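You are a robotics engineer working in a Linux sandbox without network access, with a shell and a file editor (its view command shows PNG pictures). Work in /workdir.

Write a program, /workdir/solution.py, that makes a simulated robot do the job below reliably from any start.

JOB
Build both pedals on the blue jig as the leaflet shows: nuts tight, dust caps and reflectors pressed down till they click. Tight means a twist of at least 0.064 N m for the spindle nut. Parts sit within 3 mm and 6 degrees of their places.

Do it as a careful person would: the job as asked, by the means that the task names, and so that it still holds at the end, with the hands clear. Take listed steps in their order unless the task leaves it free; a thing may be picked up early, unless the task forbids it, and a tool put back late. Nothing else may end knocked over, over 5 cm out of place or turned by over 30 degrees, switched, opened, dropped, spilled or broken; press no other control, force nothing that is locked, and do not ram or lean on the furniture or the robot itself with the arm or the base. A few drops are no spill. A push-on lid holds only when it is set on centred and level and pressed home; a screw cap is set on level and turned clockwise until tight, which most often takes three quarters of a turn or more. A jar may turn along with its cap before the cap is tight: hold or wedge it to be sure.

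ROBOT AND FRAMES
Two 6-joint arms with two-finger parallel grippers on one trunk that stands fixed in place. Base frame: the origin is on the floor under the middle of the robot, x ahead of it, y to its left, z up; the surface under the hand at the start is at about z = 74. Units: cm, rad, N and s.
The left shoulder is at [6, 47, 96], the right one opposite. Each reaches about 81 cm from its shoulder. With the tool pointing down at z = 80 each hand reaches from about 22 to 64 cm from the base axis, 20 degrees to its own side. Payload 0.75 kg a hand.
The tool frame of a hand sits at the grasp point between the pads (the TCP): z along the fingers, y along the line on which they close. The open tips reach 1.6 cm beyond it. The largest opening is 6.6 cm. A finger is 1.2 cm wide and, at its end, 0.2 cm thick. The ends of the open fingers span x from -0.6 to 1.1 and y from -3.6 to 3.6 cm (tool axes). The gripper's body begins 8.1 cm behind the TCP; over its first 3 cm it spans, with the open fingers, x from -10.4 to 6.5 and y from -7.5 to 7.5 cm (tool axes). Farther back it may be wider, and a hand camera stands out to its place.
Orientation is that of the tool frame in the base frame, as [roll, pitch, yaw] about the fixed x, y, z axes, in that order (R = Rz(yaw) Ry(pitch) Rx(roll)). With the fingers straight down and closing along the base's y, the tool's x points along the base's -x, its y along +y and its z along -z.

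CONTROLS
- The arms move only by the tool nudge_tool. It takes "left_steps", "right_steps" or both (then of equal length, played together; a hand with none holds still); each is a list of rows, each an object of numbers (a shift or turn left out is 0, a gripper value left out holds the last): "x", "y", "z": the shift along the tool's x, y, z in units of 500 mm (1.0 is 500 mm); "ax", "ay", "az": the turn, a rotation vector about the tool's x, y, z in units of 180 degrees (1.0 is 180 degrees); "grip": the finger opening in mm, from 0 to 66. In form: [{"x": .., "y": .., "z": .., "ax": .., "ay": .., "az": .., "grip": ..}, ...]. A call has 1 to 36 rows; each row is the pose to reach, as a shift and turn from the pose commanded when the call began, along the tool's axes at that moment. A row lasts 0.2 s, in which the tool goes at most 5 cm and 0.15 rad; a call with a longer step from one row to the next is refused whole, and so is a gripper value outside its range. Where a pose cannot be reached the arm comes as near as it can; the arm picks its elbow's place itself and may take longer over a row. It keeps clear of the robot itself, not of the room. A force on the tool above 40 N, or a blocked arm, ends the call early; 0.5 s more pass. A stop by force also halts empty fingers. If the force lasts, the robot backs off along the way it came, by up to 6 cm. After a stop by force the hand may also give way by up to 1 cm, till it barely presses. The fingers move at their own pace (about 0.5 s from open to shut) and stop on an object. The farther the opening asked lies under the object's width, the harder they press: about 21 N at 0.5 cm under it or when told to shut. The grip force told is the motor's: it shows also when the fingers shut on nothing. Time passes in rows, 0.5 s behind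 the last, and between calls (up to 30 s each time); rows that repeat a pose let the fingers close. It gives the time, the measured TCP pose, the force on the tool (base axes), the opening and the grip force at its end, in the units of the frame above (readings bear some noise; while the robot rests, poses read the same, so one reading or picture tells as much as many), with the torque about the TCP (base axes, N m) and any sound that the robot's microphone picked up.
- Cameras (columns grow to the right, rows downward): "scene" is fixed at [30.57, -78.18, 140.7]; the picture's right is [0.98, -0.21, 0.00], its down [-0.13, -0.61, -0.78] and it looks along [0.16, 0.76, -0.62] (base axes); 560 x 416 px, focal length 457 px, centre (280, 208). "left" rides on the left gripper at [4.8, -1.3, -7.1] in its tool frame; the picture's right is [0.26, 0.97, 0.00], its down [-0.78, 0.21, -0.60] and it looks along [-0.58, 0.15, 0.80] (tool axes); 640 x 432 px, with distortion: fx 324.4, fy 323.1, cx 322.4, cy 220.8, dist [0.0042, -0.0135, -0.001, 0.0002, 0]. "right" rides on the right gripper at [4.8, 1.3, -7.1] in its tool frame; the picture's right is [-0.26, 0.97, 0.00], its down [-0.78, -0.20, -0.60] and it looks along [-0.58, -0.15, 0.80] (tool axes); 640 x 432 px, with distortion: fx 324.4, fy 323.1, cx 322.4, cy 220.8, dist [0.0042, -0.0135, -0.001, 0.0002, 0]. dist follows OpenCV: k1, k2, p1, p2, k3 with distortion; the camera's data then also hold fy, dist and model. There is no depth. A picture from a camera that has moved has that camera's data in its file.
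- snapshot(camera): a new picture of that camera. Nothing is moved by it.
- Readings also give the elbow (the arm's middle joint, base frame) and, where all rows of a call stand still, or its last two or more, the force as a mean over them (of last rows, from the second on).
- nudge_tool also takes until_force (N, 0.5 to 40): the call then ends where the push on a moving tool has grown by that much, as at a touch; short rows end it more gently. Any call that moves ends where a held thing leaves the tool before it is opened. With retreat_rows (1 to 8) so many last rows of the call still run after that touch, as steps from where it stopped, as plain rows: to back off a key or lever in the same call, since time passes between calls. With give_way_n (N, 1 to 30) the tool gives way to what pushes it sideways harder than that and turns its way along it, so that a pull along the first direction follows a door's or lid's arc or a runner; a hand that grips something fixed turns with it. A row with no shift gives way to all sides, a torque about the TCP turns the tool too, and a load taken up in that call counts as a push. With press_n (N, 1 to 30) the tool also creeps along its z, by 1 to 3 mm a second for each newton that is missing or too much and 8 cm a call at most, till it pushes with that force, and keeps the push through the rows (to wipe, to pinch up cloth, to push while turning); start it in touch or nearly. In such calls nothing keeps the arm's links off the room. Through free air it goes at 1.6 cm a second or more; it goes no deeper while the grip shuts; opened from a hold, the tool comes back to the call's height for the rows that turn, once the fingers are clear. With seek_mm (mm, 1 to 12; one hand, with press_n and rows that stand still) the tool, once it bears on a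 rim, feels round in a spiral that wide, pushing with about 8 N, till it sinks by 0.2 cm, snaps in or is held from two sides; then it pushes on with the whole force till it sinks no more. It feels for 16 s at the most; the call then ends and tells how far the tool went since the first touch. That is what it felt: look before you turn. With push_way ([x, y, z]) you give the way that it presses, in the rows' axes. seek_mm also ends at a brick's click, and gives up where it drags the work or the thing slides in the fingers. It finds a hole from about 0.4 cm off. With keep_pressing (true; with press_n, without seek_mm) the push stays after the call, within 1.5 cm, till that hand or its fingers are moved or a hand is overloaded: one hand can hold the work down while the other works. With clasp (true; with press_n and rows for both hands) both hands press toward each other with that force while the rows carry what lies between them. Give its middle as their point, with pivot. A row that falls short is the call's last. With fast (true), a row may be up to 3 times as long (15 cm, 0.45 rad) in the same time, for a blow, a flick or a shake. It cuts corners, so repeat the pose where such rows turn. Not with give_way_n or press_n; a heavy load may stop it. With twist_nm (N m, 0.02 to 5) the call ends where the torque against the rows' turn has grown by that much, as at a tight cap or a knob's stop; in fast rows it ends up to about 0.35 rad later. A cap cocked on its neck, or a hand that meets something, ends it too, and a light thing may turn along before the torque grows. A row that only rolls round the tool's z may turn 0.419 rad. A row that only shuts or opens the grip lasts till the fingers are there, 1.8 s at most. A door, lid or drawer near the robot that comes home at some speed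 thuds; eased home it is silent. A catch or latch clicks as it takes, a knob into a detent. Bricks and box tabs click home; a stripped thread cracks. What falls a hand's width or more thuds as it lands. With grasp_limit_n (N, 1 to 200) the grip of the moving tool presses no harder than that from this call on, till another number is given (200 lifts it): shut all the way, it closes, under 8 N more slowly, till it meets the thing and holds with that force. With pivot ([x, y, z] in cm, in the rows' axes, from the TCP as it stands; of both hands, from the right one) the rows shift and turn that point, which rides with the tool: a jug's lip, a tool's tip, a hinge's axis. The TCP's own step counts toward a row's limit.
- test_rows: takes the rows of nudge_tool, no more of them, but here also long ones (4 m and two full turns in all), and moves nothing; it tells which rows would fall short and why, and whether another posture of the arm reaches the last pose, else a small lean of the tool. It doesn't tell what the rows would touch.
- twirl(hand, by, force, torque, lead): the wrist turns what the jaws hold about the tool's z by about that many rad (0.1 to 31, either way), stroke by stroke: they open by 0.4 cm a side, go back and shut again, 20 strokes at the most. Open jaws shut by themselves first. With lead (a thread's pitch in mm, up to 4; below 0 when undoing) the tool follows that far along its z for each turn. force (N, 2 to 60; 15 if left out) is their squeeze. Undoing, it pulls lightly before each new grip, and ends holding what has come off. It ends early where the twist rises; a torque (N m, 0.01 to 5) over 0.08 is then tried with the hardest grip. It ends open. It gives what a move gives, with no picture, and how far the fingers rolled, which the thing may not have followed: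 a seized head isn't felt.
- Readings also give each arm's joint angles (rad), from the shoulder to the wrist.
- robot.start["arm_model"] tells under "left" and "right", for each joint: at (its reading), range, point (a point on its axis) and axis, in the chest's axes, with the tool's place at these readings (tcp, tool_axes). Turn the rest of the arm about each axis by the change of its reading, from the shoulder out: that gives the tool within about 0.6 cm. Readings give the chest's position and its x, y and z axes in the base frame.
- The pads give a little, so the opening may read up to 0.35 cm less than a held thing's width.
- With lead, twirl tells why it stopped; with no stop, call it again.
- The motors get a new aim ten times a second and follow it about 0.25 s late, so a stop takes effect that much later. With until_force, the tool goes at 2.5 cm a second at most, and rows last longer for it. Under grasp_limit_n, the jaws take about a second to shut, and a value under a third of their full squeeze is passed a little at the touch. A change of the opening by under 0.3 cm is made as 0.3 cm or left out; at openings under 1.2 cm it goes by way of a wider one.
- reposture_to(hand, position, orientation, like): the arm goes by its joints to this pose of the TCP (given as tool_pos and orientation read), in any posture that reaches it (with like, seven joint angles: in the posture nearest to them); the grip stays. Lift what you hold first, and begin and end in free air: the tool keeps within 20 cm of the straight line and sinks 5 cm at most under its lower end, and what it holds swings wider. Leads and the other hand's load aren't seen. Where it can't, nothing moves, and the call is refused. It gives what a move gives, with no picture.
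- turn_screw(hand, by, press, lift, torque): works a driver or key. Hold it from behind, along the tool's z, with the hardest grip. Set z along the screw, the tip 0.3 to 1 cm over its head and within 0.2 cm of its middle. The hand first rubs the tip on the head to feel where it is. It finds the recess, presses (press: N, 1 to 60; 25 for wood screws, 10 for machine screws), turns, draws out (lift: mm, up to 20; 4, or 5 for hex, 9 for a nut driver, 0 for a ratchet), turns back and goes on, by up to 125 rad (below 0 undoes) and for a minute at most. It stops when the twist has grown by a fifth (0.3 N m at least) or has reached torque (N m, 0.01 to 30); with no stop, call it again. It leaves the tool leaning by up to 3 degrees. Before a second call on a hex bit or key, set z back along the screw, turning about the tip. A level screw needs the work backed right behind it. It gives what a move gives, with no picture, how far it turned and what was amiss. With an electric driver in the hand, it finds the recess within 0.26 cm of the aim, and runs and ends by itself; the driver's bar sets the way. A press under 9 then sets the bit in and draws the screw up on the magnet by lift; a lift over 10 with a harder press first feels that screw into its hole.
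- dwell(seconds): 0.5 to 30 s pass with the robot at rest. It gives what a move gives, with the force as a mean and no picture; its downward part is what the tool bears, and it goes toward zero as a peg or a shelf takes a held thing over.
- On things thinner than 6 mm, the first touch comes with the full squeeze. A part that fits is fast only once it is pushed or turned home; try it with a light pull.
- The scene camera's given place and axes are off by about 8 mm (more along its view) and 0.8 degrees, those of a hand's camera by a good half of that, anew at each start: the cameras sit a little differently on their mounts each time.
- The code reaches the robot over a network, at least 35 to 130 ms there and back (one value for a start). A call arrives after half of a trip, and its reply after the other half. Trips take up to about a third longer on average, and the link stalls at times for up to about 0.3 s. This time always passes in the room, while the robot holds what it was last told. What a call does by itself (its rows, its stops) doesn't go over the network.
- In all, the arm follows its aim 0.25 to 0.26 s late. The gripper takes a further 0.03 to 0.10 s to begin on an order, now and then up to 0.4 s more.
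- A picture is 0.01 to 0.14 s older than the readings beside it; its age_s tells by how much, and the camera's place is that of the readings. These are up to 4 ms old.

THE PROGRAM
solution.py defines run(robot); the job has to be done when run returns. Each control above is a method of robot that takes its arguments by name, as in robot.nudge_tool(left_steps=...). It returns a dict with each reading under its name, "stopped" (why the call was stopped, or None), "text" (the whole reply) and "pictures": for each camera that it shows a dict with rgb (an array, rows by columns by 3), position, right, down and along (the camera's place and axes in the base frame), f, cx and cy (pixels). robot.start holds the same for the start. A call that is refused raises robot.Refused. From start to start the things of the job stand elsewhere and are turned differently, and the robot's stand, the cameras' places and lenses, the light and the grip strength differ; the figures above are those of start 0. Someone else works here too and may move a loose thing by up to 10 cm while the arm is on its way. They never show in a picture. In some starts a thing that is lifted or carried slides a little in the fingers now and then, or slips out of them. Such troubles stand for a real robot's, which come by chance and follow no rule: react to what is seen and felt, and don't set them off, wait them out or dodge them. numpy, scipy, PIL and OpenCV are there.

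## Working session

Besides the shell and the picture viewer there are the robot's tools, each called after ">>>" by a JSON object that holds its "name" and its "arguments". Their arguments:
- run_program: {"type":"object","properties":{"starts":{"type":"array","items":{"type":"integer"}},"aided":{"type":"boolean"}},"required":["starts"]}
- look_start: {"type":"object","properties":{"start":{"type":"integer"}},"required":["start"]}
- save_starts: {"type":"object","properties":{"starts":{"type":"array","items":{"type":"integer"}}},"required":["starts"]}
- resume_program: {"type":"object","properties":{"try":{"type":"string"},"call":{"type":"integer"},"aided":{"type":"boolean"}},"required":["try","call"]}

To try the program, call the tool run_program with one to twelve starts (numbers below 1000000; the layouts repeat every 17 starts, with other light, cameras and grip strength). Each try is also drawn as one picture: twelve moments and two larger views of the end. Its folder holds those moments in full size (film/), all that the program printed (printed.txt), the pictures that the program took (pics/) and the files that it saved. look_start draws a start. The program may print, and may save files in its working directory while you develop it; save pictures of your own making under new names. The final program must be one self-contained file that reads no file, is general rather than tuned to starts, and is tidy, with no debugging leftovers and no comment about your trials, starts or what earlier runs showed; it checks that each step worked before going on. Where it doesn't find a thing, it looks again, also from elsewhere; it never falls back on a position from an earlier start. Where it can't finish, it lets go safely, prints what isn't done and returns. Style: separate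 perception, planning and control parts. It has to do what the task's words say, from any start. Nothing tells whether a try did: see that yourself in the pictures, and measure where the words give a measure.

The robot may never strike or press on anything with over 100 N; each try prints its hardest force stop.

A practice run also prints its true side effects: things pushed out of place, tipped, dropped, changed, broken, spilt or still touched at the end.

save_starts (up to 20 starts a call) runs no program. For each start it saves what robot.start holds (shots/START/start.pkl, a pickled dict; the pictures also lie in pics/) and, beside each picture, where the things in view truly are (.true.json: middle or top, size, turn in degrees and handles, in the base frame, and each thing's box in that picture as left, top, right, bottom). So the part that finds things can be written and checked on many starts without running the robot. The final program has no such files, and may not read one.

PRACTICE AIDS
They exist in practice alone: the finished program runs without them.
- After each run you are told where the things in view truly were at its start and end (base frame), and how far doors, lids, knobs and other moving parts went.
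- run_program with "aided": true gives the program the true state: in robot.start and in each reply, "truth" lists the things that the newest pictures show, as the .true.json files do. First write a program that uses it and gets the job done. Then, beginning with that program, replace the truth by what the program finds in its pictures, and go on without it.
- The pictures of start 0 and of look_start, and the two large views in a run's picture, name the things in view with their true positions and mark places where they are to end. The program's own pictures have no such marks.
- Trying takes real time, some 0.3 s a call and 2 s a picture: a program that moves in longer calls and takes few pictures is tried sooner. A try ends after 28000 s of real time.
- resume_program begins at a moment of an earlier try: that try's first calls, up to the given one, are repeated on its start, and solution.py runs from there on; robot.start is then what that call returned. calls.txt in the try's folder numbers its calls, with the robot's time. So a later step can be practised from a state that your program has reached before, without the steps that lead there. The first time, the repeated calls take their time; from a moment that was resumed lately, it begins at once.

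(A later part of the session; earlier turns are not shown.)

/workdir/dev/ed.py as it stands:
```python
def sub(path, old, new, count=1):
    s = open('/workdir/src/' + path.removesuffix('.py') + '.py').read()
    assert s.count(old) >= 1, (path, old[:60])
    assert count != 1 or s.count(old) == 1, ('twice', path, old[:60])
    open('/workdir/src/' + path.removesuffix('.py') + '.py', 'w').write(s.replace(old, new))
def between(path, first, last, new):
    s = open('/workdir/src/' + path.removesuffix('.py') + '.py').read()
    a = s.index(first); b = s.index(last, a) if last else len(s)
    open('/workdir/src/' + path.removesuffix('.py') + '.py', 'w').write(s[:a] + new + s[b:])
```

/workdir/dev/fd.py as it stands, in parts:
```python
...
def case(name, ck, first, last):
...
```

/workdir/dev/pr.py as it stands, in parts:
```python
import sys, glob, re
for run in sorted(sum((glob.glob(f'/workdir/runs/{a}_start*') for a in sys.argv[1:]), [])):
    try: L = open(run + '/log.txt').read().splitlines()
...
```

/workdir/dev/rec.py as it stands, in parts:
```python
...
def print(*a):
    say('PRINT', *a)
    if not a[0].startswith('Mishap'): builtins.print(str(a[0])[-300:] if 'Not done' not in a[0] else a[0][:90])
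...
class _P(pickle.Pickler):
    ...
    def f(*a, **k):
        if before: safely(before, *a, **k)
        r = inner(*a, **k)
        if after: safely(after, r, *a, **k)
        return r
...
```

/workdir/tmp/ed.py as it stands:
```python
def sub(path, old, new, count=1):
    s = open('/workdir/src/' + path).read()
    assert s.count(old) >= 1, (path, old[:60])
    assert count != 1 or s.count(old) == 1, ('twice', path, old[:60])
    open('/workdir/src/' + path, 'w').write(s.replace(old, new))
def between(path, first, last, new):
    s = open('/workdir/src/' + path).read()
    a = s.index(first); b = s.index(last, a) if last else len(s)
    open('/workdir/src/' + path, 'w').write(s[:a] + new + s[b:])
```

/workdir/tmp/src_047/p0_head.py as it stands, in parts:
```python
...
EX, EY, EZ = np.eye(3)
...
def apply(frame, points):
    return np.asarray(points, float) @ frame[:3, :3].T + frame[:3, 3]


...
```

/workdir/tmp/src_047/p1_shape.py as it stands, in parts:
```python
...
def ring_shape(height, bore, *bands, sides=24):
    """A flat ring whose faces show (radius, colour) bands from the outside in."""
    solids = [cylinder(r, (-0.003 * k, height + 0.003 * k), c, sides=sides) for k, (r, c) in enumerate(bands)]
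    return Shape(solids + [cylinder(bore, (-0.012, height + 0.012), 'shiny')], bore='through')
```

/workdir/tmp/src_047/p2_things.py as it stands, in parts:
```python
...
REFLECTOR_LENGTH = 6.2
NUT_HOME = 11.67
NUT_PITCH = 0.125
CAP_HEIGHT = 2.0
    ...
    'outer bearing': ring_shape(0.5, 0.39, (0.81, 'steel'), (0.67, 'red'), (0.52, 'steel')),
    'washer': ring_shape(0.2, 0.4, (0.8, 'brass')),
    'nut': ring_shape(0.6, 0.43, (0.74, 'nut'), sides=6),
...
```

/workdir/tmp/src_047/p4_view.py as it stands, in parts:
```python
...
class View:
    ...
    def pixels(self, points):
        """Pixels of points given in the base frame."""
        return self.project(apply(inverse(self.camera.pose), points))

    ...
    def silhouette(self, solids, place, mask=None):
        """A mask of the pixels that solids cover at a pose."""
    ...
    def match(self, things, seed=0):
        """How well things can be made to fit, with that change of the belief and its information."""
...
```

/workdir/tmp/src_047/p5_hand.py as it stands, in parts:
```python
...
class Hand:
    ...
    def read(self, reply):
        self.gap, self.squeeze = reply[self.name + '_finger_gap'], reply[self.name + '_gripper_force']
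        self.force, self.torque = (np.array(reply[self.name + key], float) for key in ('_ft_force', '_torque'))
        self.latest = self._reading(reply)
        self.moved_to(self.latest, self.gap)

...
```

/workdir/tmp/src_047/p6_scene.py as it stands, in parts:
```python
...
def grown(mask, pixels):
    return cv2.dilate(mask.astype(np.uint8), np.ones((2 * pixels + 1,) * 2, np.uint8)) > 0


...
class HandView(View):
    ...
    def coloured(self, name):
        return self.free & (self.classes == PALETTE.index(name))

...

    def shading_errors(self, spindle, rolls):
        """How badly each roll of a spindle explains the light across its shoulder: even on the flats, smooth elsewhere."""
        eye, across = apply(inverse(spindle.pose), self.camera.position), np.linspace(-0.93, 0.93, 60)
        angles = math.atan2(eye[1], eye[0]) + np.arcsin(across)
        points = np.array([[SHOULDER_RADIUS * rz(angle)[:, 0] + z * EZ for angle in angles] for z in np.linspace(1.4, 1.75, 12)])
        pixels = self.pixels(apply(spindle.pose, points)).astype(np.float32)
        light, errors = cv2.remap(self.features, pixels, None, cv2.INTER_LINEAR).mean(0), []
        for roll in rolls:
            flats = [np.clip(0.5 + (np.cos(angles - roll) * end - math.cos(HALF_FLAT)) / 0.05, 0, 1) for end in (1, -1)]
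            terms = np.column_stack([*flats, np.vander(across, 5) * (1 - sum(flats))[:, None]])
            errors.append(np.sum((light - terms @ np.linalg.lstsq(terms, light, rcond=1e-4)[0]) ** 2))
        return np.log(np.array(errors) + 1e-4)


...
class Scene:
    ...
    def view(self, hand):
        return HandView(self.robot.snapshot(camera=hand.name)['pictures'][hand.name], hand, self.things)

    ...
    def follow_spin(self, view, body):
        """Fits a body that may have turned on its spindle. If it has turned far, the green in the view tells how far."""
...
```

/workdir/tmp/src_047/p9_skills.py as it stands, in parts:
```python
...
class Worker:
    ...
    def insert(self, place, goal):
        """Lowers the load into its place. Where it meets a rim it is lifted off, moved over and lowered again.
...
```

```bash
cd /workdir; grep -E "twist|stroke|grip 0" runs/047_start137/log.txt | awk -F'[# ]' '$2>865' | awk '/grip 0/{printf "\n%s gap %s:", $1,$5} /twist/{printf " %s/%s", $3,$9} /stroke/{printf " %s",$3}' | tail -n 36; python dev/vs.py 047_start137 4 2 r526:200,120,240,180 r846:200,120,240,180 r867:200,120,240,180 r910:200,120,240,180 r952:200,120,240,180 r991:200,120,240,180 r1025:200,120,240,180 r1061:200,120,240,180
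```

```text
#884 gap 1.24: 0.000/89.32 0.000/89.04 free
#888 gap 1.24: 0.000/89.46 0.000/89.17 free
#895 gap 1.24: 0.000/89.27 0.000/88.96 free
#899 gap 1.24: -0.060/89.31 0.010/89.04 free
#903 gap 1.24: -0.055/89.34 0.005/89.06 free
#907 gap 1.31: -0.040/89.32 0.010/89.04 free
#915 gap 1.24: -0.050/89.13 0.000/88.84 free
#919 gap 1.24: 0.000/89.36 -0.020/89.07 free
#926 gap 1.24: -0.050/89.13 0.000/88.85 free
#930 gap 1.33: -0.040/89.23 0.010/88.95 free
#935 gap 1.33: -0.050/89.18 -0.020/88.88 free
#941 gap 1.24: -0.100/89.07 -0.010/88.81 free
#945 gap 1.24: -0.020/89.20 -0.060/88.95 free
#949 gap 1.24: -0.060/89.10 -0.020/88.81 free
#956 gap 1.24: 0.005/88.92 -0.055/88.63 free
#960 gap 1.33: 0.010/89.12 -0.010/88.82 free
#964 gap 1.33: -0.050/89.02 -0.020/88.72 free
#968 gap 1.33: -0.050/89.02 0.010/88.70 free
#973 gap 1.33: -0.030/88.89 0.020/88.61 free
#980 gap 1.24: -0.040/88.83 -0.010/88.56 free
#984 gap 1.24: -0.030/88.97 0.020/88.73 free
#988 gap 1.24: -0.050/88.96 0.010/88.68 free
#993 gap 1.24: -0.065/88.89 0.015/88.59 free
#997 gap 1.24: -0.040/88.83 -0.030/88.55 free
#1001 gap 1.33: -0.075/88.83 -0.005/88.51 free
#1005 gap 1.33: -0.050/88.85 -0.010/88.57 free
#1010 gap 1.24: -0.090/88.83 -0.010/88.57 free
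#1014 gap 1.33: -0.050/88.78 -0.020/88.49 free
#1018 gap 1.33: 0.010/88.85 0.000/88.55 free
#1022 gap 1.24: -0.050/88.88 -0.050/88.60 free
#1027 gap 1.33: -0.050/88.77 -0.080/88.65 -0.030/88.57 -0.050/88.53 0.010/88.49 free
#1034 gap 1.24: -0.070/88.85 0.010/88.74 -0.040/88.66 0.000/88.61 0.020/88.57 free
#1041 gap 1.24: -0.060/88.92 0.010/88.78 -0.030/88.68 -0.010/88.63 0.000/88.62 free
#1048 gap 1.22: -0.010/88.87 -0.010/88.75 -0.010/88.68 0.020/88.61 0.096/88.58 tight
#1080 gap 2.54:
#1099 gap 0.0:
```

View /workdir/tmp/a.png

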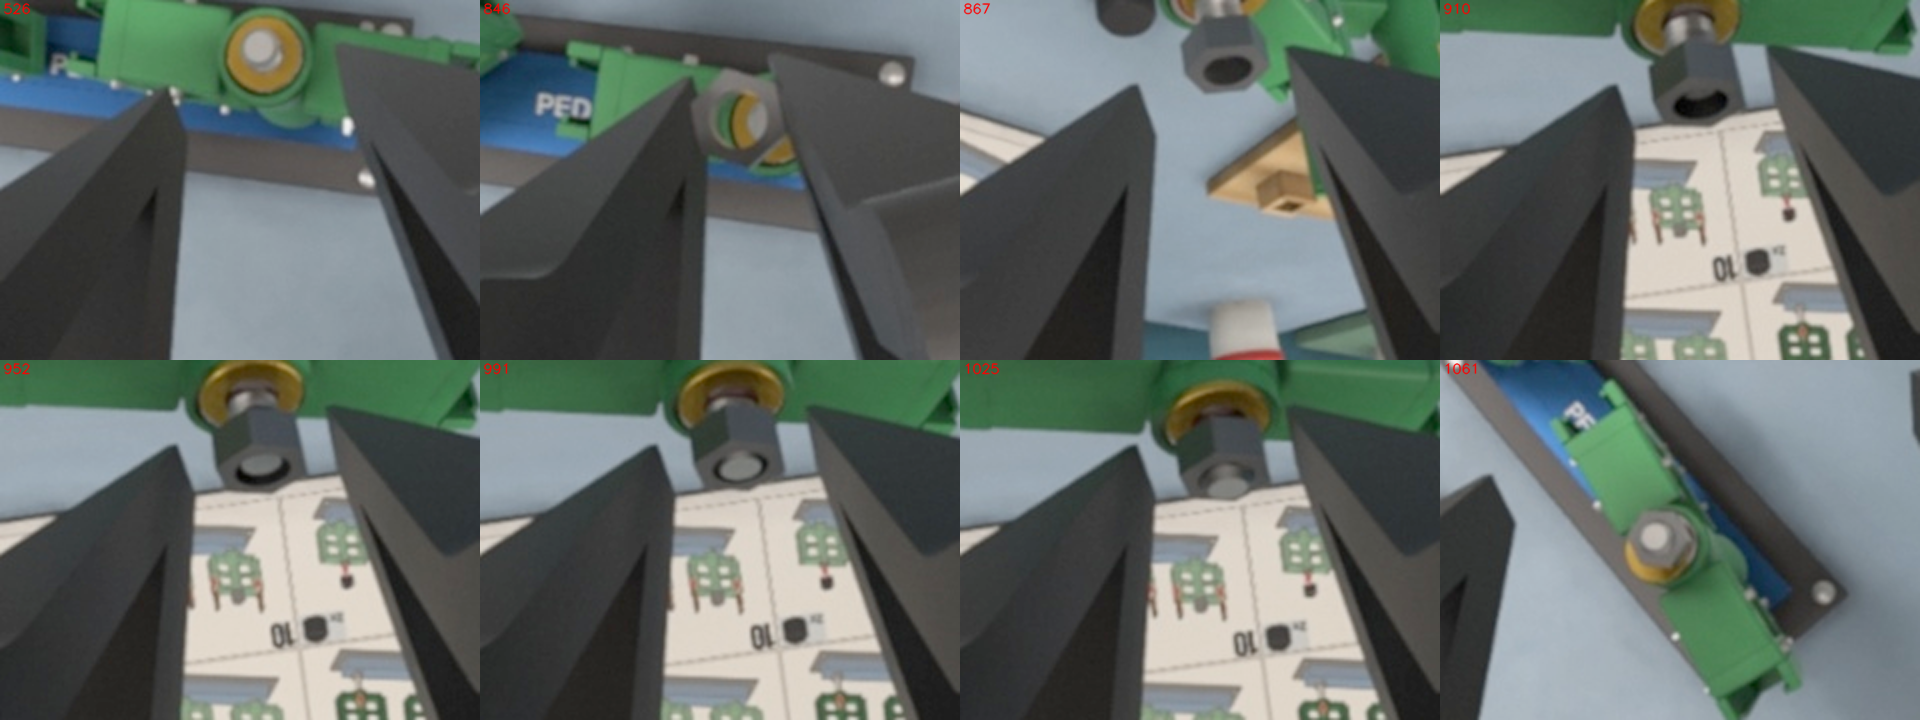

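```bash
cd /workdir; ls runs/047_start137 runs/047_start137/film | head -40; head -c 600 runs/047_start137/calls.txt; grep -n "stroke tight" -A6 runs/047_start1*/log.txt | grep "look" | cut -d: -f1,2 | sed 's/runs\/047_start//; s/\/log.txt-[0-9]*-#/ /' | awk '{printf "%s/r%s ", $1,$2}'; cat dev/vs.py
```

```text
runs/047_start137:
calls.pkl
calls.txt
ck
film
film.png
log.txt
pics
printed.txt
solution.py
v

runs/047_start137/film:
00_0s.png
01_77s.png
02_117s.png
03_191s.png
04_263s.png
05_407s.png
06_564s.png
07_820s.png
08_959s.png
09_1182s.png
10_1381s.png
11_1635s.png
1 2.9 s nudge_tool
2 6.2 s nudge_tool
3 9.0 s nudge_tool
4 9.1 s snapshot
5 11.6 s nudge_tool
6 11.6 s snapshot
7 13.8 s nudge_tool
8 13.8 s snapshot
9 16.0 s nudge_tool
10 16.0 s snapshot
11 18.1 s nudge_tool
12 18.2 s snapshot
13 20.3 s nudge_tool
14 20.3 s snapshot
15 23.3 s nudge_tool
16 26.1 s nudge_tool
17 26.1 s snapshot
18 28.6 s nudge_tool
19 28.6 s snapshot
20 30.8 s nudge_tool
21 30.8 s snapshot
22 33.0 s nudge_tool
23 33.0 s snapshot
24 35.1 s nudge_tool
25 35.2 s snapshot
26 37.3 s nudge_tool
27 37.4 s snapshot
28 70.1 s nudge_tool
29 74.6 s nudge_tool
30 74.6 s snapshot
31 76.8 s132/r778 132/r1035 133/r812 133/r1096 134/r808 134/r1075 135/r814 135/r1077 136/r912 136/r1150 137/r826 137/r1061 138/r803 138/r1031 139/r820 139/r1078 140/r797 140/r1049 141/r876 141/r1175 """vs.py RUN cols scale [S/][r]N[:x,y,w,h] ...   (S/ switches to another start; 'r' = no overlay; N snaps to the nearest earlier picture)"""
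import sys, cv2, numpy as np, glob, os
if os.path.exists('/workdir/tmp/a.png'): os.remove('/workdir/tmp/a.png')
run = sorted(glob.glob(f'/workdir/runs/{sys.argv[1]}' + ('' if 'start' in sys.argv[1] else '*')))[-1]; cols, sc = int(sys.argv[2]), float(sys.argv[3]); ims = []; crop = None
for a in sys.argv[4:]:
    if '/' in a: s, a = a.split('/'); run = run.split('_start')[0] + '_start' + s
    n, *c = a.split(':'); crop = list(map(int, c[0].split(','))) if c and c[0] else None if c else crop
    k = max(int(os.path.basename(f)[:-4]) for f in glob.glob(run + '/v/*.npy') if int(os.path.basename(f)[:-4]) <= int(n.lstrip('r')))
    im = cv2.imread(f"{run}/v/{k}.jpg"); im = ((im / 255.) ** .72 * 255).astype(np.uint8); x, y, w, h = crop or (0, 0, 640, 432)
    im = cv2.resize(im[y:y + h, x:x + w], None, fx=sc, fy=sc, interpolation=cv2.INTER_CUBIC if sc > 1 else cv2.INTER_AREA)
    if n[0] != 'r':
        for p in np.load(f'{run}/v/{k}.npy'): cv2.circle(im, tuple((((p - [x, y] + .5) * sc - .5) * 16).clip(-9e4, 9e4).astype(int).tolist()), 10 if sc > 1 else 6, (0, 255, 255), -1, cv2.LINE_AA, 4)
    cv2.putText(im, str(k), (3, 13), 0, .45, (0, 0, 255), 1, 16); ims.append(im)
h, w = max(i.shape[0] for i in ims), max(i.shape[1] for i in ims)
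W = np.zeros((h * ((len(ims) + cols - 1) // cols), w * cols, 3), np.uint8)
for j, im in enumerate(ims): W[j // cols * h:j // cols * h + im.shape[0], j % cols * w:j % cols * w + im.shape[1]] = im
cv2.imwrite('/workdir/tmp/a.png', W)
```

```bash
cd /workdir; cat > dev/washers.py <<'EOF'
import sys,glob,re,cv2,numpy as np
ims=[]
for run in [r for a in sys.argv[1:] for r in sorted(glob.glob(f'/workdir/runs/{a}_start*'))]:
    L=open(run+'/log.txt').read().split('\n')
    for i,l in enumerate(L):
        if 'stroke tight' in l:
            n=next((int(re.match(r'#(\d+)',x)[1]) for x in L[i:i+8] if ' look ' in x),None)
            if n is None: continue
            im=cv2.imread(f'{run}/v/{n}.jpg'); f=im.astype(float)+8; b,g,r=f[...,0],f[...,1],f[...,2]
            m=((r/b>1.9)&(g/b>1.5)&(r>g)&(r/g<1.5)).astype(np.float32); m[:150]=0; m[290:]=0; m[:,:250]=0; m[:,390:]=0
            y,x=np.unravel_index(np.argmax(cv2.GaussianBlur(m,(0,0),14)),m.shape)
            c=cv2.resize(((im[y-32:y+32,x-32:x+32]/255.)**.75*255).astype(np.uint8),None,fx=3,fy=3,interpolation=cv2.INTER_CUBIC)
            if c.shape[:2]!=(192,192): continue
            cv2.putText(c,f'{run[-3:]} {n}',(3,13),0,.45,(0,0,255),1,16); ims.append(c)
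cols=10; W=np.zeros((192*((len(ims)+cols-1)//cols),192*cols,3),np.uint8)
for j,im in enumerate(ims): W[j//cols*192:j//cols*192+192,j%cols*192:j%cols*192+192]=im
cv2.imwrite('/workdir/tmp/a.png',W)
EOF
python dev/washers.py 047 044
```

```text
(no output)
```

View /workdir/tmp/a.png

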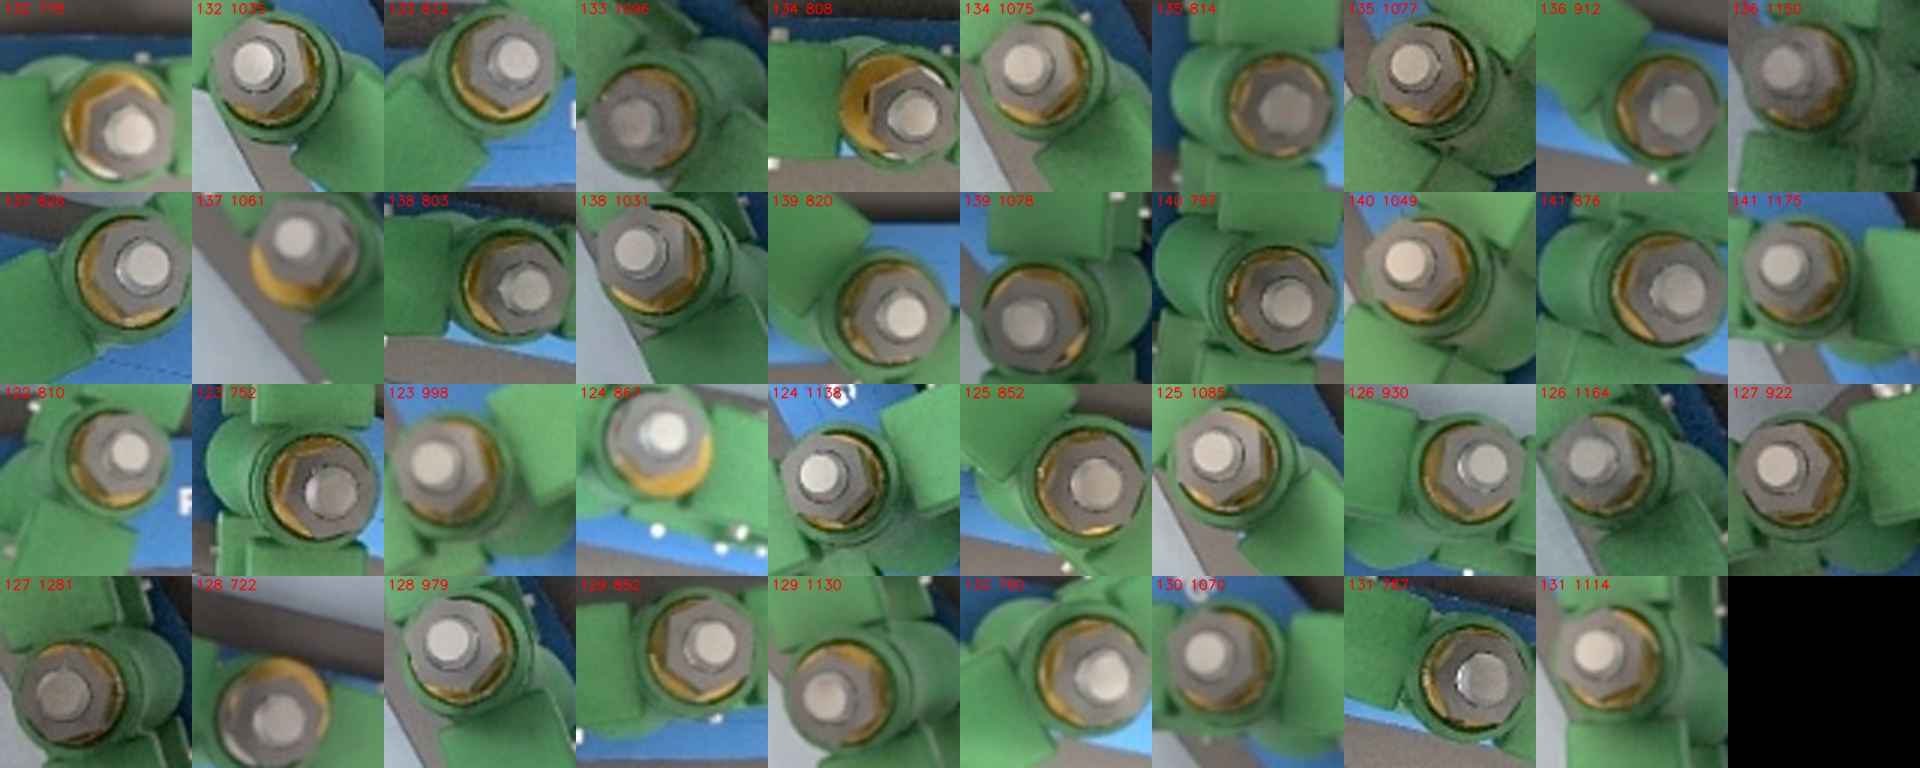

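```bash
cd /workdir; cat > dev/washseq.py <<'EOF'
import sys,glob,re,cv2,numpy as np
rows=[]
for a in sys.argv[1:]:
    run,end=a.split(':'); run='/workdir/runs/'+run; end=int(end)
    L=open(run+'/log.txt').read().split('\n')
    st=max(int(re.match(r'#(\d+)',l)[1]) for l in L if 'TIGHTEN' in l and int(re.match(r'#(\d+)',l)[1])<end)
    ns=sorted(int(f.split('/')[-1][:-4]) for f in glob.glob(run+'/v/*.jpg')); ns=[n for n in ns if st-3<=n<end]
    ims=[]
    for n in ns[:12]:
        im=cv2.imread(f'{run}/v/{n}.jpg'); f=im.astype(float)+8; b,g,r=f[...,0],f[...,1],f[...,2]
        m=((r/b>1.9)&(g/b>1.5)&(r>g)&(r/g<1.5)).astype(np.float32); m[:60]=0; m[230:]=0; m[:,:260]=0; m[:,380:]=0
        y,x=np.unravel_index(np.argmax(cv2.GaussianBlur(m,(0,0),14)),m.shape); y=max(y,40); x=max(x,40)
        c=cv2.resize(((im[y-30:y+50,x-40:x+40]/255.)**.7*255).astype(np.uint8),None,fx=2,fy=2,interpolation=cv2.INTER_CUBIC)
        cv2.putText(c,f'{run[-3:]} {n}',(3,13),0,.45,(0,0,255),1,16); ims.append(c)
    rows.append(np.hstack(ims+[np.zeros((160,160,3),np.uint8)]*(12-len(ims))))
cv2.imwrite('/workdir/tmp/a.png',np.vstack(rows))
EOF
python dev/washseq.py 047_start132:778 047_start134:808 047_start137:1061 044_start124:867 044_start128:722 047_start138:803
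sq(){ grep -E "twist|stroke|grip 0|TIGHTEN|settled" runs/$1/log.txt | awk -F'[# ]' -v e=$2 '$2<e' | tac | awk '{print} /TIGHTEN/{exit}' | tac | awk '/settled/{s=$0; sub(/.*settled /,"",s); sub(/ F.*/,"",s); gsub(/ +/," ",s)} /grip 0/{printf "\n%s %s gap %s Fz %s:", $1,s,$5,$9} /twist/{printf " %s/%s/%s", $5,$7,$9} /stroke/{printf " %s",$3}'; echo; }; sq 047_start134 808 | tail -n 24
```

```text
#670 [0.81 0.09 0.02] gap 1.25 Fz -0.3: 1.25/-0.3/88.62 1.25/0.7/89.05 free
#675 [ 0.04 -0.67 0.27] gap 1.25 Fz 0.0: 1.25/0.0/88.62 1.25/0.7/89.03 free
#681 [ 0.72 -0.16 -0.64] gap 1.25 Fz 1.5: 1.25/1.5/88.51 1.25/0.0/88.95 free
#687 [-0.5 1.3 -0.1] gap 1.25 Fz 0.3: 1.25/0.3/88.62 1.25/1.1/89.06 free
#692 [ 0.97 -0.88 0.71] gap 1.25 Fz -0.6: 1.25/-0.6/88.58 1.25/0.7/89.02 free
#697 [ 0.3 -0.24 -0.04] gap 1.25 Fz 0.0: 1.25/0.0/88.43 1.25/-0.5/88.84 free
#701 [ 0.38 -0.22 0.28] gap 1.25 Fz 0.8: 1.25/0.8/88.53 1.25/0.8/88.98 free
#705 [ 0.7 -0.06 -0.78] gap 1.25 Fz 0.8: 1.25/0.8/88.44 1.25/0.3/88.90 free
#711 [0.82 0.38 0.4 ] gap 1.25 Fz 1.0: 1.25/1.0/88.49 1.25/1.3/88.96 free
#715 [ 0.91 -0.74 0.41] gap 1.25 Fz 0.4: 1.25/0.4/88.53 1.25/1.1/88.97 free
#720 [ 0.1 -0.83 0.81] gap 1.25 Fz -0.4: 1.25/-0.4/88.48 1.25/-0.1/88.91 free
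#726 [ 0.19 -0.7 -0.61] gap 1.25 Fz 1.4: 1.25/1.4/88.35 1.25/-0.2/88.81 free
#733 [0.07 0.74 0.07] gap 1.25 Fz 2.3: 1.25/2.3/88.36 1.25/0.0/88.79 free
#737 [0.15 0.65 0.62] gap 1.25 Fz 0.1: 1.25/0.1/88.41 1.25/-0.7/88.88 free
#745 [-0.07 0.15 -1.3 ] gap 1.25 Fz 0.0: 1.25/0.0/88.29 1.25/0.2/88.71 free
#749 [ 0.1 -0.74 1. ] gap 1.25 Fz 0.9: 1.25/0.9/88.41 1.25/1.9/88.86 free
#754 [ 0.32 -0.25 0.71] gap 1.25 Fz -0.5: 1.25/-0.5/88.41 1.22/1.6/88.85 free
#758 [0.63 0.02 0.98] gap 1.22 Fz -0.4: 1.22/-0.4/88.42 1.22/1.3/88.85 free
#762 [0.44 0.14 0.53] gap 1.25 Fz -0.2: 1.25/-0.2/88.33 1.25/1.3/88.75 free
#767 [ 0.52 -0.59 -0.51] gap 1.25 Fz 2.3: 1.25/2.3/88.25 1.22/0.5/88.68 free
#772 [ 0.58 -0.6 -0.13] gap 1.25 Fz 0.5: 1.25/0.5/88.26 1.22/1.1/88.72 free
#777 [ 0.61 -0.41 -1. ] gap 1.25 Fz 0.2: 1.25/0.2/88.22 1.25/0.9/88.63 free
#781 [-0.21 -0.6 0.67] gap 1.32 Fz 0.7: 1.32/0.7/88.29 1.25/-2.2/88.28 1.25/-0.9/88.38 1.25/2.0/88.53 1.25/2.1/88.70 free
#788 [ 0.48 -1.23 -0.17] gap 1.25 Fz 0.7: 1.25/0.7/88.26 1.22/-1.4/88.28 1.22/-1.4/88.37 1.22/-0.2/88.55 1.25/2.4/88.67 1.25/1.1/88.75 tight
```

View /workdir/tmp/a.png

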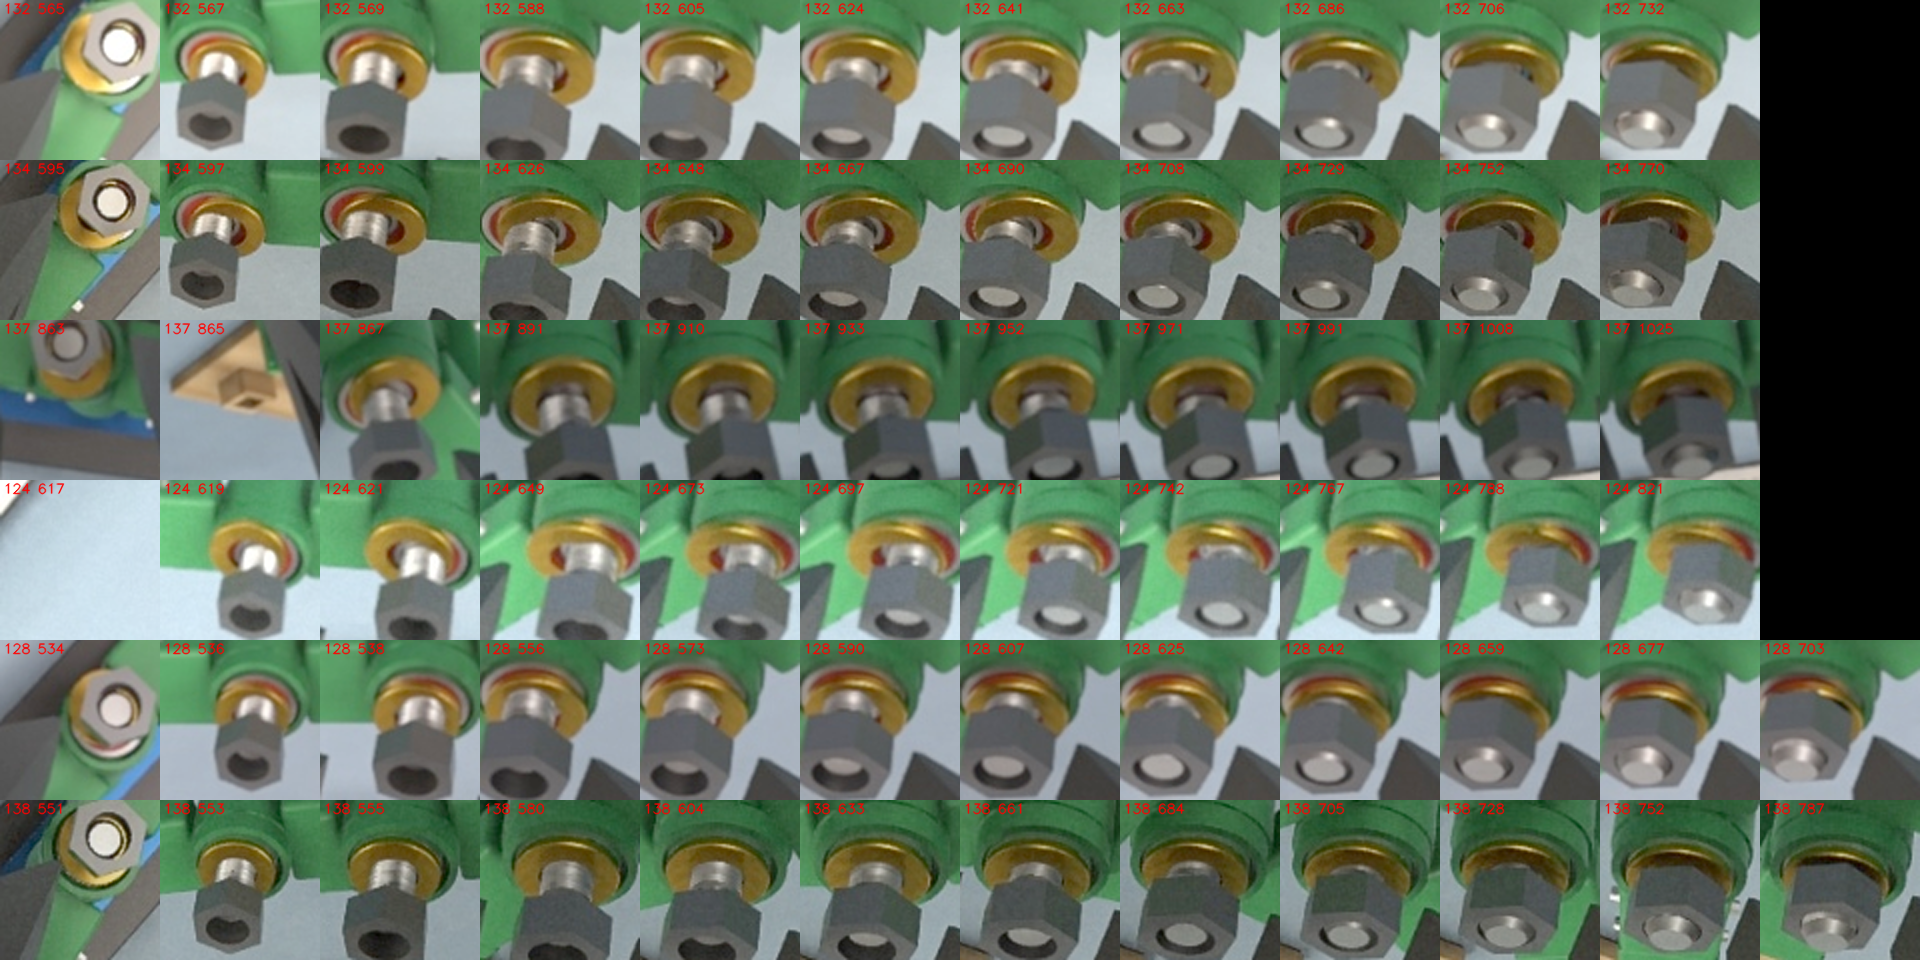

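```bash
cd /workdir; cat > dev/washseq2.py <<'EOF'
import sys,glob,re,cv2,numpy as np
rows=[]
for a in sys.argv[1:]:
    run,end=a.split(':'); run='/workdir/runs/'+run; end=int(end)
    L=open(run+'/log.txt').read().split('\n'); num=lambda l:int(re.match(r'#(\d+)',l)[1])
    en=max(num(l) for l in L if 'TIGHTEN' in l and num(l)<end); st=max(num(l) for l in L if 'INSERT' in l and num(l)<en)
    print(run[-3:],' | '.join(re.sub(' +',' ',l[1:]).split(' F ')[0]+' Fz'+l.split()[-1].strip(']') for l in L if l.startswith('#') and st<=num(l)<=en and ' feel' in l))
    ns=sorted(int(f.split('/')[-1][:-4]) for f in glob.glob(run+'/v/*.jpg')); ns=[n for n in ns if st<n<=en]
    ims=[]
    for n in ns[-9:]:
        im=cv2.imread(f'{run}/v/{n}.jpg'); f=im.astype(float)+8; b,g,r=f[...,0],f[...,1],f[...,2]
        m=((r/b>1.9)&(g/b>1.5)&(r>g)&(r/g<1.5)).astype(np.float32); m[:100]=0; m[230:]=0; m[:,:260]=0; m[:,380:]=0
        y,x=np.unravel_index(np.argmax(cv2.GaussianBlur(m,(0,0),16)),m.shape); y=max(y,50); x=max(x,52)
        c=cv2.resize(((im[y-42:y+42,x-52:x+52]/255.)**.7*255).astype(np.uint8),None,fx=2,fy=2,interpolation=cv2.INTER_CUBIC)
        cv2.putText(c,f'{run[-3:]} {n}',(3,13),0,.45,(0,0,255),1,16); ims.append(c)
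    rows.append(np.hstack(ims+[np.zeros((168,208,3),np.uint8)]*(9-len(ims))))
cv2.imwrite('/workdir/tmp/a.png',np.vstack(rows))
EOF
python dev/washseq2.py 047_start132:778 047_start134:808 047_start137:1061 044_start124:867 044_start128:722 047_start138:803
```

```text
132 550 feel [-2.29 -2.05] h 12.98 up -0.01 Fz1.8 | 552 feel [-1.53 -2.21] h 12.42 up 0.00 Fz | 554 feel [-0.72 -0.76] h 12.90 up -0.05 Fz-3.8 | 557 feel [-0.5 -1.1] h 12.28 up -0.01 Fz6.7 | 561 feel [0.05 0.44] h 12.57 up 0.24 Fz-5.3
134 578 feel [-1.31 -3.31] h 13.14 up 0.01 Fz-0.6 | 581 feel [-0.34 -3. ] h 12.58 up 0.01 Fz6.2 | 584 feel [ 0.42 -0.67] h 13.33 up -0.06 Fz-2.9 | 587 feel [-0.58 -0.53] h 12.45 up -0.00 Fz3.6 | 591 feel [-0.59 0.3 ] h 12.59 up 0.65 Fz-3.9
137 850 feel [-0.36 1.84] h 13.04 up 0.00 Fz-0.4 | 852 feel [0.13 2.19] h 12.57 up 0.02 Fz6.6 | 854 feel [2.17 1.7 ] h 13.39 up 0.03 Fz-2.7 | 857 feel [0.42 0.93] h 12.41 up 0.01 Fz7.9 | 859 feel [0. 0.75] h 12.42 up 0.60 Fz-4.8
124 594 feel [ 3.1 -1.03] h 13.49 up 0.02 Fz0.8 | 596 feel [1.98 0.42] h 12.47 up 0.00 Fz5.5 | 598 feel [0.05 1.13] h 12.79 up 0.25 Fz-2.5 | 603 feel [0.69 1.9 ] h 12.49 up 0.01 Fz3.6 | 605 feel [-0.95 1.44] h 13.24 up -0.02 Fz-2.3 | 611 feel [-0.29 -0.61] h 12.39 up -0.00 Fz6.1 | 613 feel [ 0.66 -2.32] h 12.54 up 0.41 Fz-1.8
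128 524 feel [ 0.59 -1.92] h 13.62 up -0.00 Fz1.7 | 527 feel [-0.48 -0.31] h 12.35 up -0.00 Fz3.7 | 530 feel [-0.34 -0.38] h 12.39 up 0.45 Fz-4.4
138 540 feel [-0. -0.06] h 13.09 up 0.00 Fz0.2 | 543 feel [-0.44 -2. ] h 12.40 up -0.01 Fz4.6 | 547 feel [-0.3 -1.57] h 12.45 up 0.39 Fz-4.7
```

View /workdir/tmp/a.png

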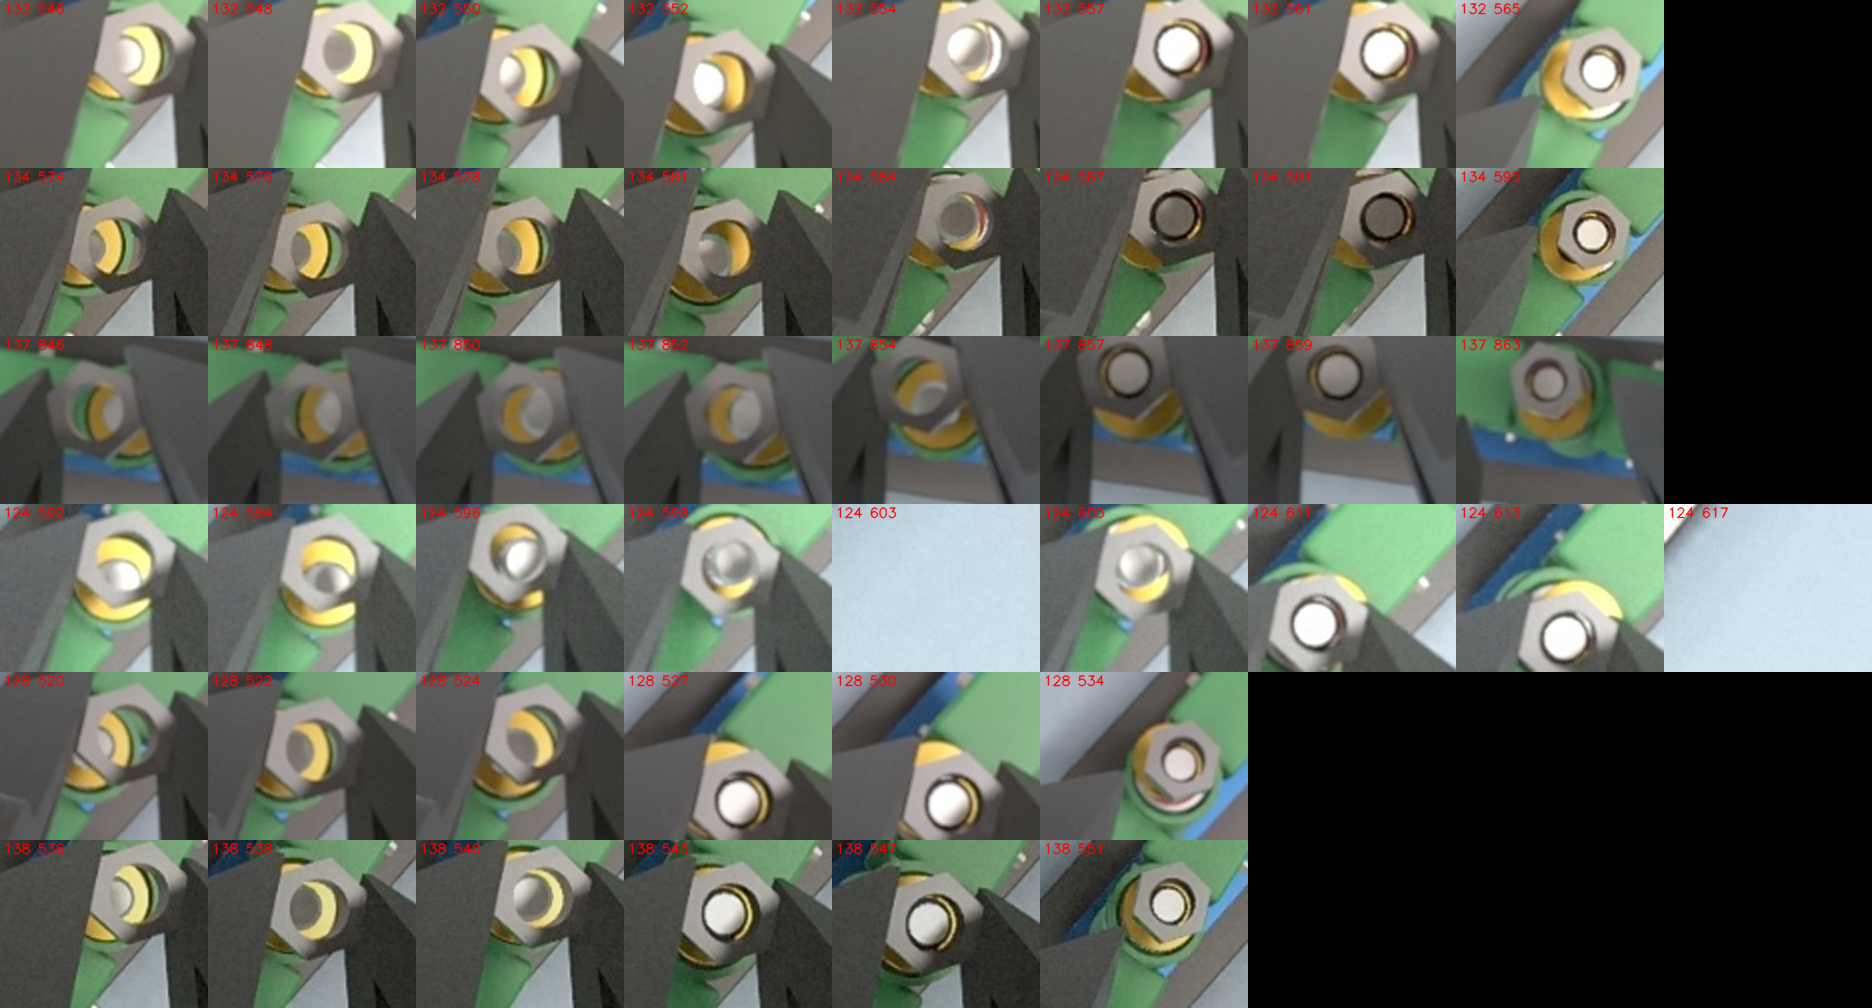

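```bash
cd /workdir; cat dev/fd.py | head -50; grep -n "COLOURS\|NOMINAL" -A3 src/p1_shape.py | head -40; cat dev/res.sh
```

```text
"""offline cases for the finder: case(run, ck, first, last) -> job, views"""
import sys, os, glob, pickle, copy, cv2, re, time
os.makedirs('/workdir/tmp/re', exist_ok=True); os.chdir('/workdir/tmp/re')
exec(compile(''.join(open(f).read() for f in sorted(glob.glob('/workdir/src/p*.py')) + ['/workdir/dev/rec.py']), 'solution.py', 'exec'))
print = builtins.print
def load_calls(run):
    calls = {}; f = open(run + '/calls.pkl', 'rb')
    while True:
        try: c = pickle.load(f); calls[c[0]] = c
        except Exception: return calls
def case(name, ck, first, last):
    run = '/workdir/runs/' + name; calls = load_calls(run)
    pngs = sorted((p for p in glob.glob(run + '/pics/*.png') if not os.path.basename(p).startswith('000')), key=lambda p: int(os.path.basename(p).split('_')[0]))
    shots = dict(zip([n for n, c in calls.items() if c[1] == 'snapshot'], pngs))
    job = restore(f'{run}/ck/{ck}.pkl', None); scene, views = job.scene, []
    for n in range(first, last + 1):
        if n in shots:
            side, picture = next(iter(calls[n][3]['pictures'].items())); picture = dict(picture, rgb=cv2.imread(shots[n])[..., ::-1].copy())
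            hand = next(h for h in scene.hands if h.name == side)
            hand.read(calls[max(k for k in calls if k < n and side + '_tool_pos' in calls[k][3])][3])
            views.append(HandView(picture, hand, scene.things)); views[-1].number = n; views[-1].free; scene.anchor(views[-1])
    return job, views
def overlay(view, things, rgb=None):
    im = (view.rgb if rgb is None else rgb).copy(); zero = view.belief.zero()
    view.recall([t for t in view.things if t.name != 'finger' and t not in things] + things)
    for o in view.outlines(things, zero, 4.0):
        for p in view._motion(o, zero)[0]: cv2.circle(im, tuple((p * 16).clip(-9e4, 9e4).astype(int).tolist()), 14, (255, 0, 255), -1, cv2.LINE_AA, 4)
    return im
def sheet(ims, cols, scale, path='/workdir/tmp/a.png'):
    ims = [cv2.resize(i, None, fx=scale, fy=scale, interpolation=cv2.INTER_AREA) for i in ims]
    h, w = max(i.shape[0] for i in ims), max(i.shape[1] for i in ims); W = np.zeros((h * -(-len(ims) // cols), w * cols, 3), np.uint8)
    for j, im in enumerate(ims): W[j // cols * h:j // cols * h + im.shape[0], j % cols * w:j % cols * w + im.shape[1]] = im
    cv2.imwrite(path, W[..., ::-1])
def label(im, text):
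    im = np.ascontiguousarray(im); cv2.putText(im, text, (4, 24), 0, 0.8, (255, 0, 0), 2, 16); return im
_restore = restore
def restore(path, robot):
    job = _restore(path, robot); sc = job.scene; sc.jig.shape = jig_shape()
    for side, kit in sc.kits.items():
        for part, at in itertools.zip_longest(kit, TRAY_PLACES.values()):
            if not hasattr(part, 'failures'): part.failures = []
            if not hasattr(part, 'tray'):
                part.tray, part.home = (sc.trays[side], pose(np.multiply(at, [1, side, 1]), rz({'nut': 30, 'reflector': 90}.get(part.name, 0) * DEG))) if at else (None, None)
    return job
5:COLOURS = dict(
6-    table=(135, 148, 158), wood=(205, 160, 105), jig=(35, 85, 150), socket=(10, 30, 70),
7-    plate=(62, 56, 55), screw=(205, 198, 190), green=(40, 115, 55), bore=(18, 58, 28),
8-    orange=(215, 120, 25), black=(42, 40, 40), finger=(44, 40, 38), steel=(165, 158, 150),
--
11:COLOUR_ID = {name: k for k, name in enumerate(COLOURS)}
12-CREASED = [COLOUR_ID['green'], COLOUR_ID['jig'], COLOUR_ID['black']]
13-GLINTING = [COLOUR_ID['shiny'], COLOUR_ID['brass']]
14-
--
22:NOMINAL = colour_features(list(COLOURS.values()))
23-
24-
25-def box(x, y, z, colour):
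#!/bin/bash
# res.sh RUN CALL [files]: build a solution that resumes from a checkpoint
d=$(ls -d /workdir/runs/$1* | tail -1); [ -f $d/ck/$2.pkl ] || echo "NO CHECKPOINT"; echo "RESUME='$d/ck/$2.pkl'" > /workdir/tmp/resume.py; shift; shift; /workdir/mk.sh /workdir/tmp/resume.py "$@"
```

```bash
cd /workdir/dev; python - <<'EOF'
from ed import *
sub('p6_scene', '''    def shading_errors(self, spindle, rolls):''', '''    def washer_offset(self, top, nut):
        """How far a washer lies beside the point where its top belongs, by the brass that shows around the nut."""
        span = np.arange(-1.5, 1.51, 0.04)
        offsets = np.stack(np.meshgrid(span, span, [0.0], indexing='ij'), -1)[:, :, 0]
        votes = 2.0 * (self.coloured('wood') | self.coloured('orange')) - 1
        votes[grown(self.silhouette(nut.shape.solids, nut.pose), 1)] = 0
        radii = np.linalg.norm(offsets, axis=2)
        votes = cv2.remap(votes, self.pixels(top + offsets).astype(np.float32), None, cv2.INTER_LINEAR)
        scores = cv2.filter2D(votes, -1, 1.0 * (radii < WASHER_RADIUS), borderType=cv2.BORDER_CONSTANT) - 20 * radii
        return offsets[np.unravel_index(np.argmax(scores), scores.shape)]

    def shading_errors(self, spindle, rolls):''')
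sub('p2_things', "NUT_HOME = 11.67\n", "WASHER_RADIUS = 0.8\nNUT_HOME = 11.67\n")
sub('p2_things', "ring_shape(0.2, 0.4, (0.8, 'brass'))", "ring_shape(0.2, 0.4, (WASHER_RADIUS, 'brass'))")
EOF
cd /workdir; cat > tmp/w1.py <<'EOF'
import sys; sys.path.insert(0, '/workdir/dev')
from fd import *
for run in sorted(glob.glob('/workdir/runs/047_start*'))+sorted(glob.glob('/workdir/runs/044_start*')):
    L=open(run+'/log.txt').read().split('\n'); out=[]
    for i,l in enumerate(L):
        if 'stroke tight' in l:
            n=next((int(re.match(r'#(\d+)',x)[1]) for x in L[i:i+8] if ' look ' in x),None)
            if not os.path.exists(f'{run}/ck/{n}.pkl'): continue
            job,(view,)=case(os.path.basename(run),n,n,n)
            place=[p for p in job.places if p.kind=='nut' and p.done][-1]; job.scene.follow_spin(view,place.pedal.body)
            o=view.washer_offset(apply(place.pedal.sway.pose,NUT_HOME*EZ),place.part); out.append('%d: %.2f %s'%(n,np.linalg.norm(o),o[:2].round(2)))
    print(run[-3:],*out)
EOF
OMP_NUM_THREADS=1 python tmp/w1.py
```

```text
132 778: 0.21 [0.18 0.1 ] 1035: 0.06 [ 0.06 -0.02]
133 812: 0.03 [-0.02  0.02] 1096: 0.03 [0.02 0.02]
134 808: 0.37 [0.14 0.34] 1075: 0.06 [ 0.02 -0.06]
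135 814: 0.03 [0.02 0.02] 1077: 0.03 [0.02 0.02]
136 912: 0.06 [0.02 0.06] 1150: 0.03 [-0.02  0.02]
137 826: 0.06 [-0.02  0.06] 1061: 0.27 [-0.26 -0.06]
138 803: 0.06 [-0.02  0.06] 1031: 0.06 [-0.02 -0.06]
139 820: 0.06 [0.06 0.02] 1078: 0.03 [0.02 0.02]
140 797: 0.03 [0.02 0.02] 1049: 0.03 [-0.02 -0.02]
141 876: 0.06 [0.02 0.06] 1175: 0.03 [0.02 0.02]
122 810: 0.03 [-0.02  0.02]
123 752: 0.06 [0.02 0.06] 998: 0.10 [0.1  0.02]
124 867: 0.28 [-0.18 -0.22] 1138: 0.12 [0.06 0.1 ]
125 852: 0.06 [-0.02  0.06] 1085: 0.03 [0.02 0.02]
126 930: 0.10 [-0.02  0.1 ] 1164: 0.03 [-0.02  0.02]
127 922: 0.06 [ 0.06 -0.02] 1281: 0.06 [0.02 0.06]
128 722: 0.26 [ 0.22 -0.14] 979: 0.03 [-0.02  0.02]
129 852: 0.03 [-0.02  0.02] 1130: 0.06 [0.02 0.06]
130 760: 0.03 [0.02 0.02] 1070: 0.06 [-0.02 -0.06]
131 787: 0.03 [ 0.02 -0.02] 1114: 0.03 [-0.02 -0.02]
```

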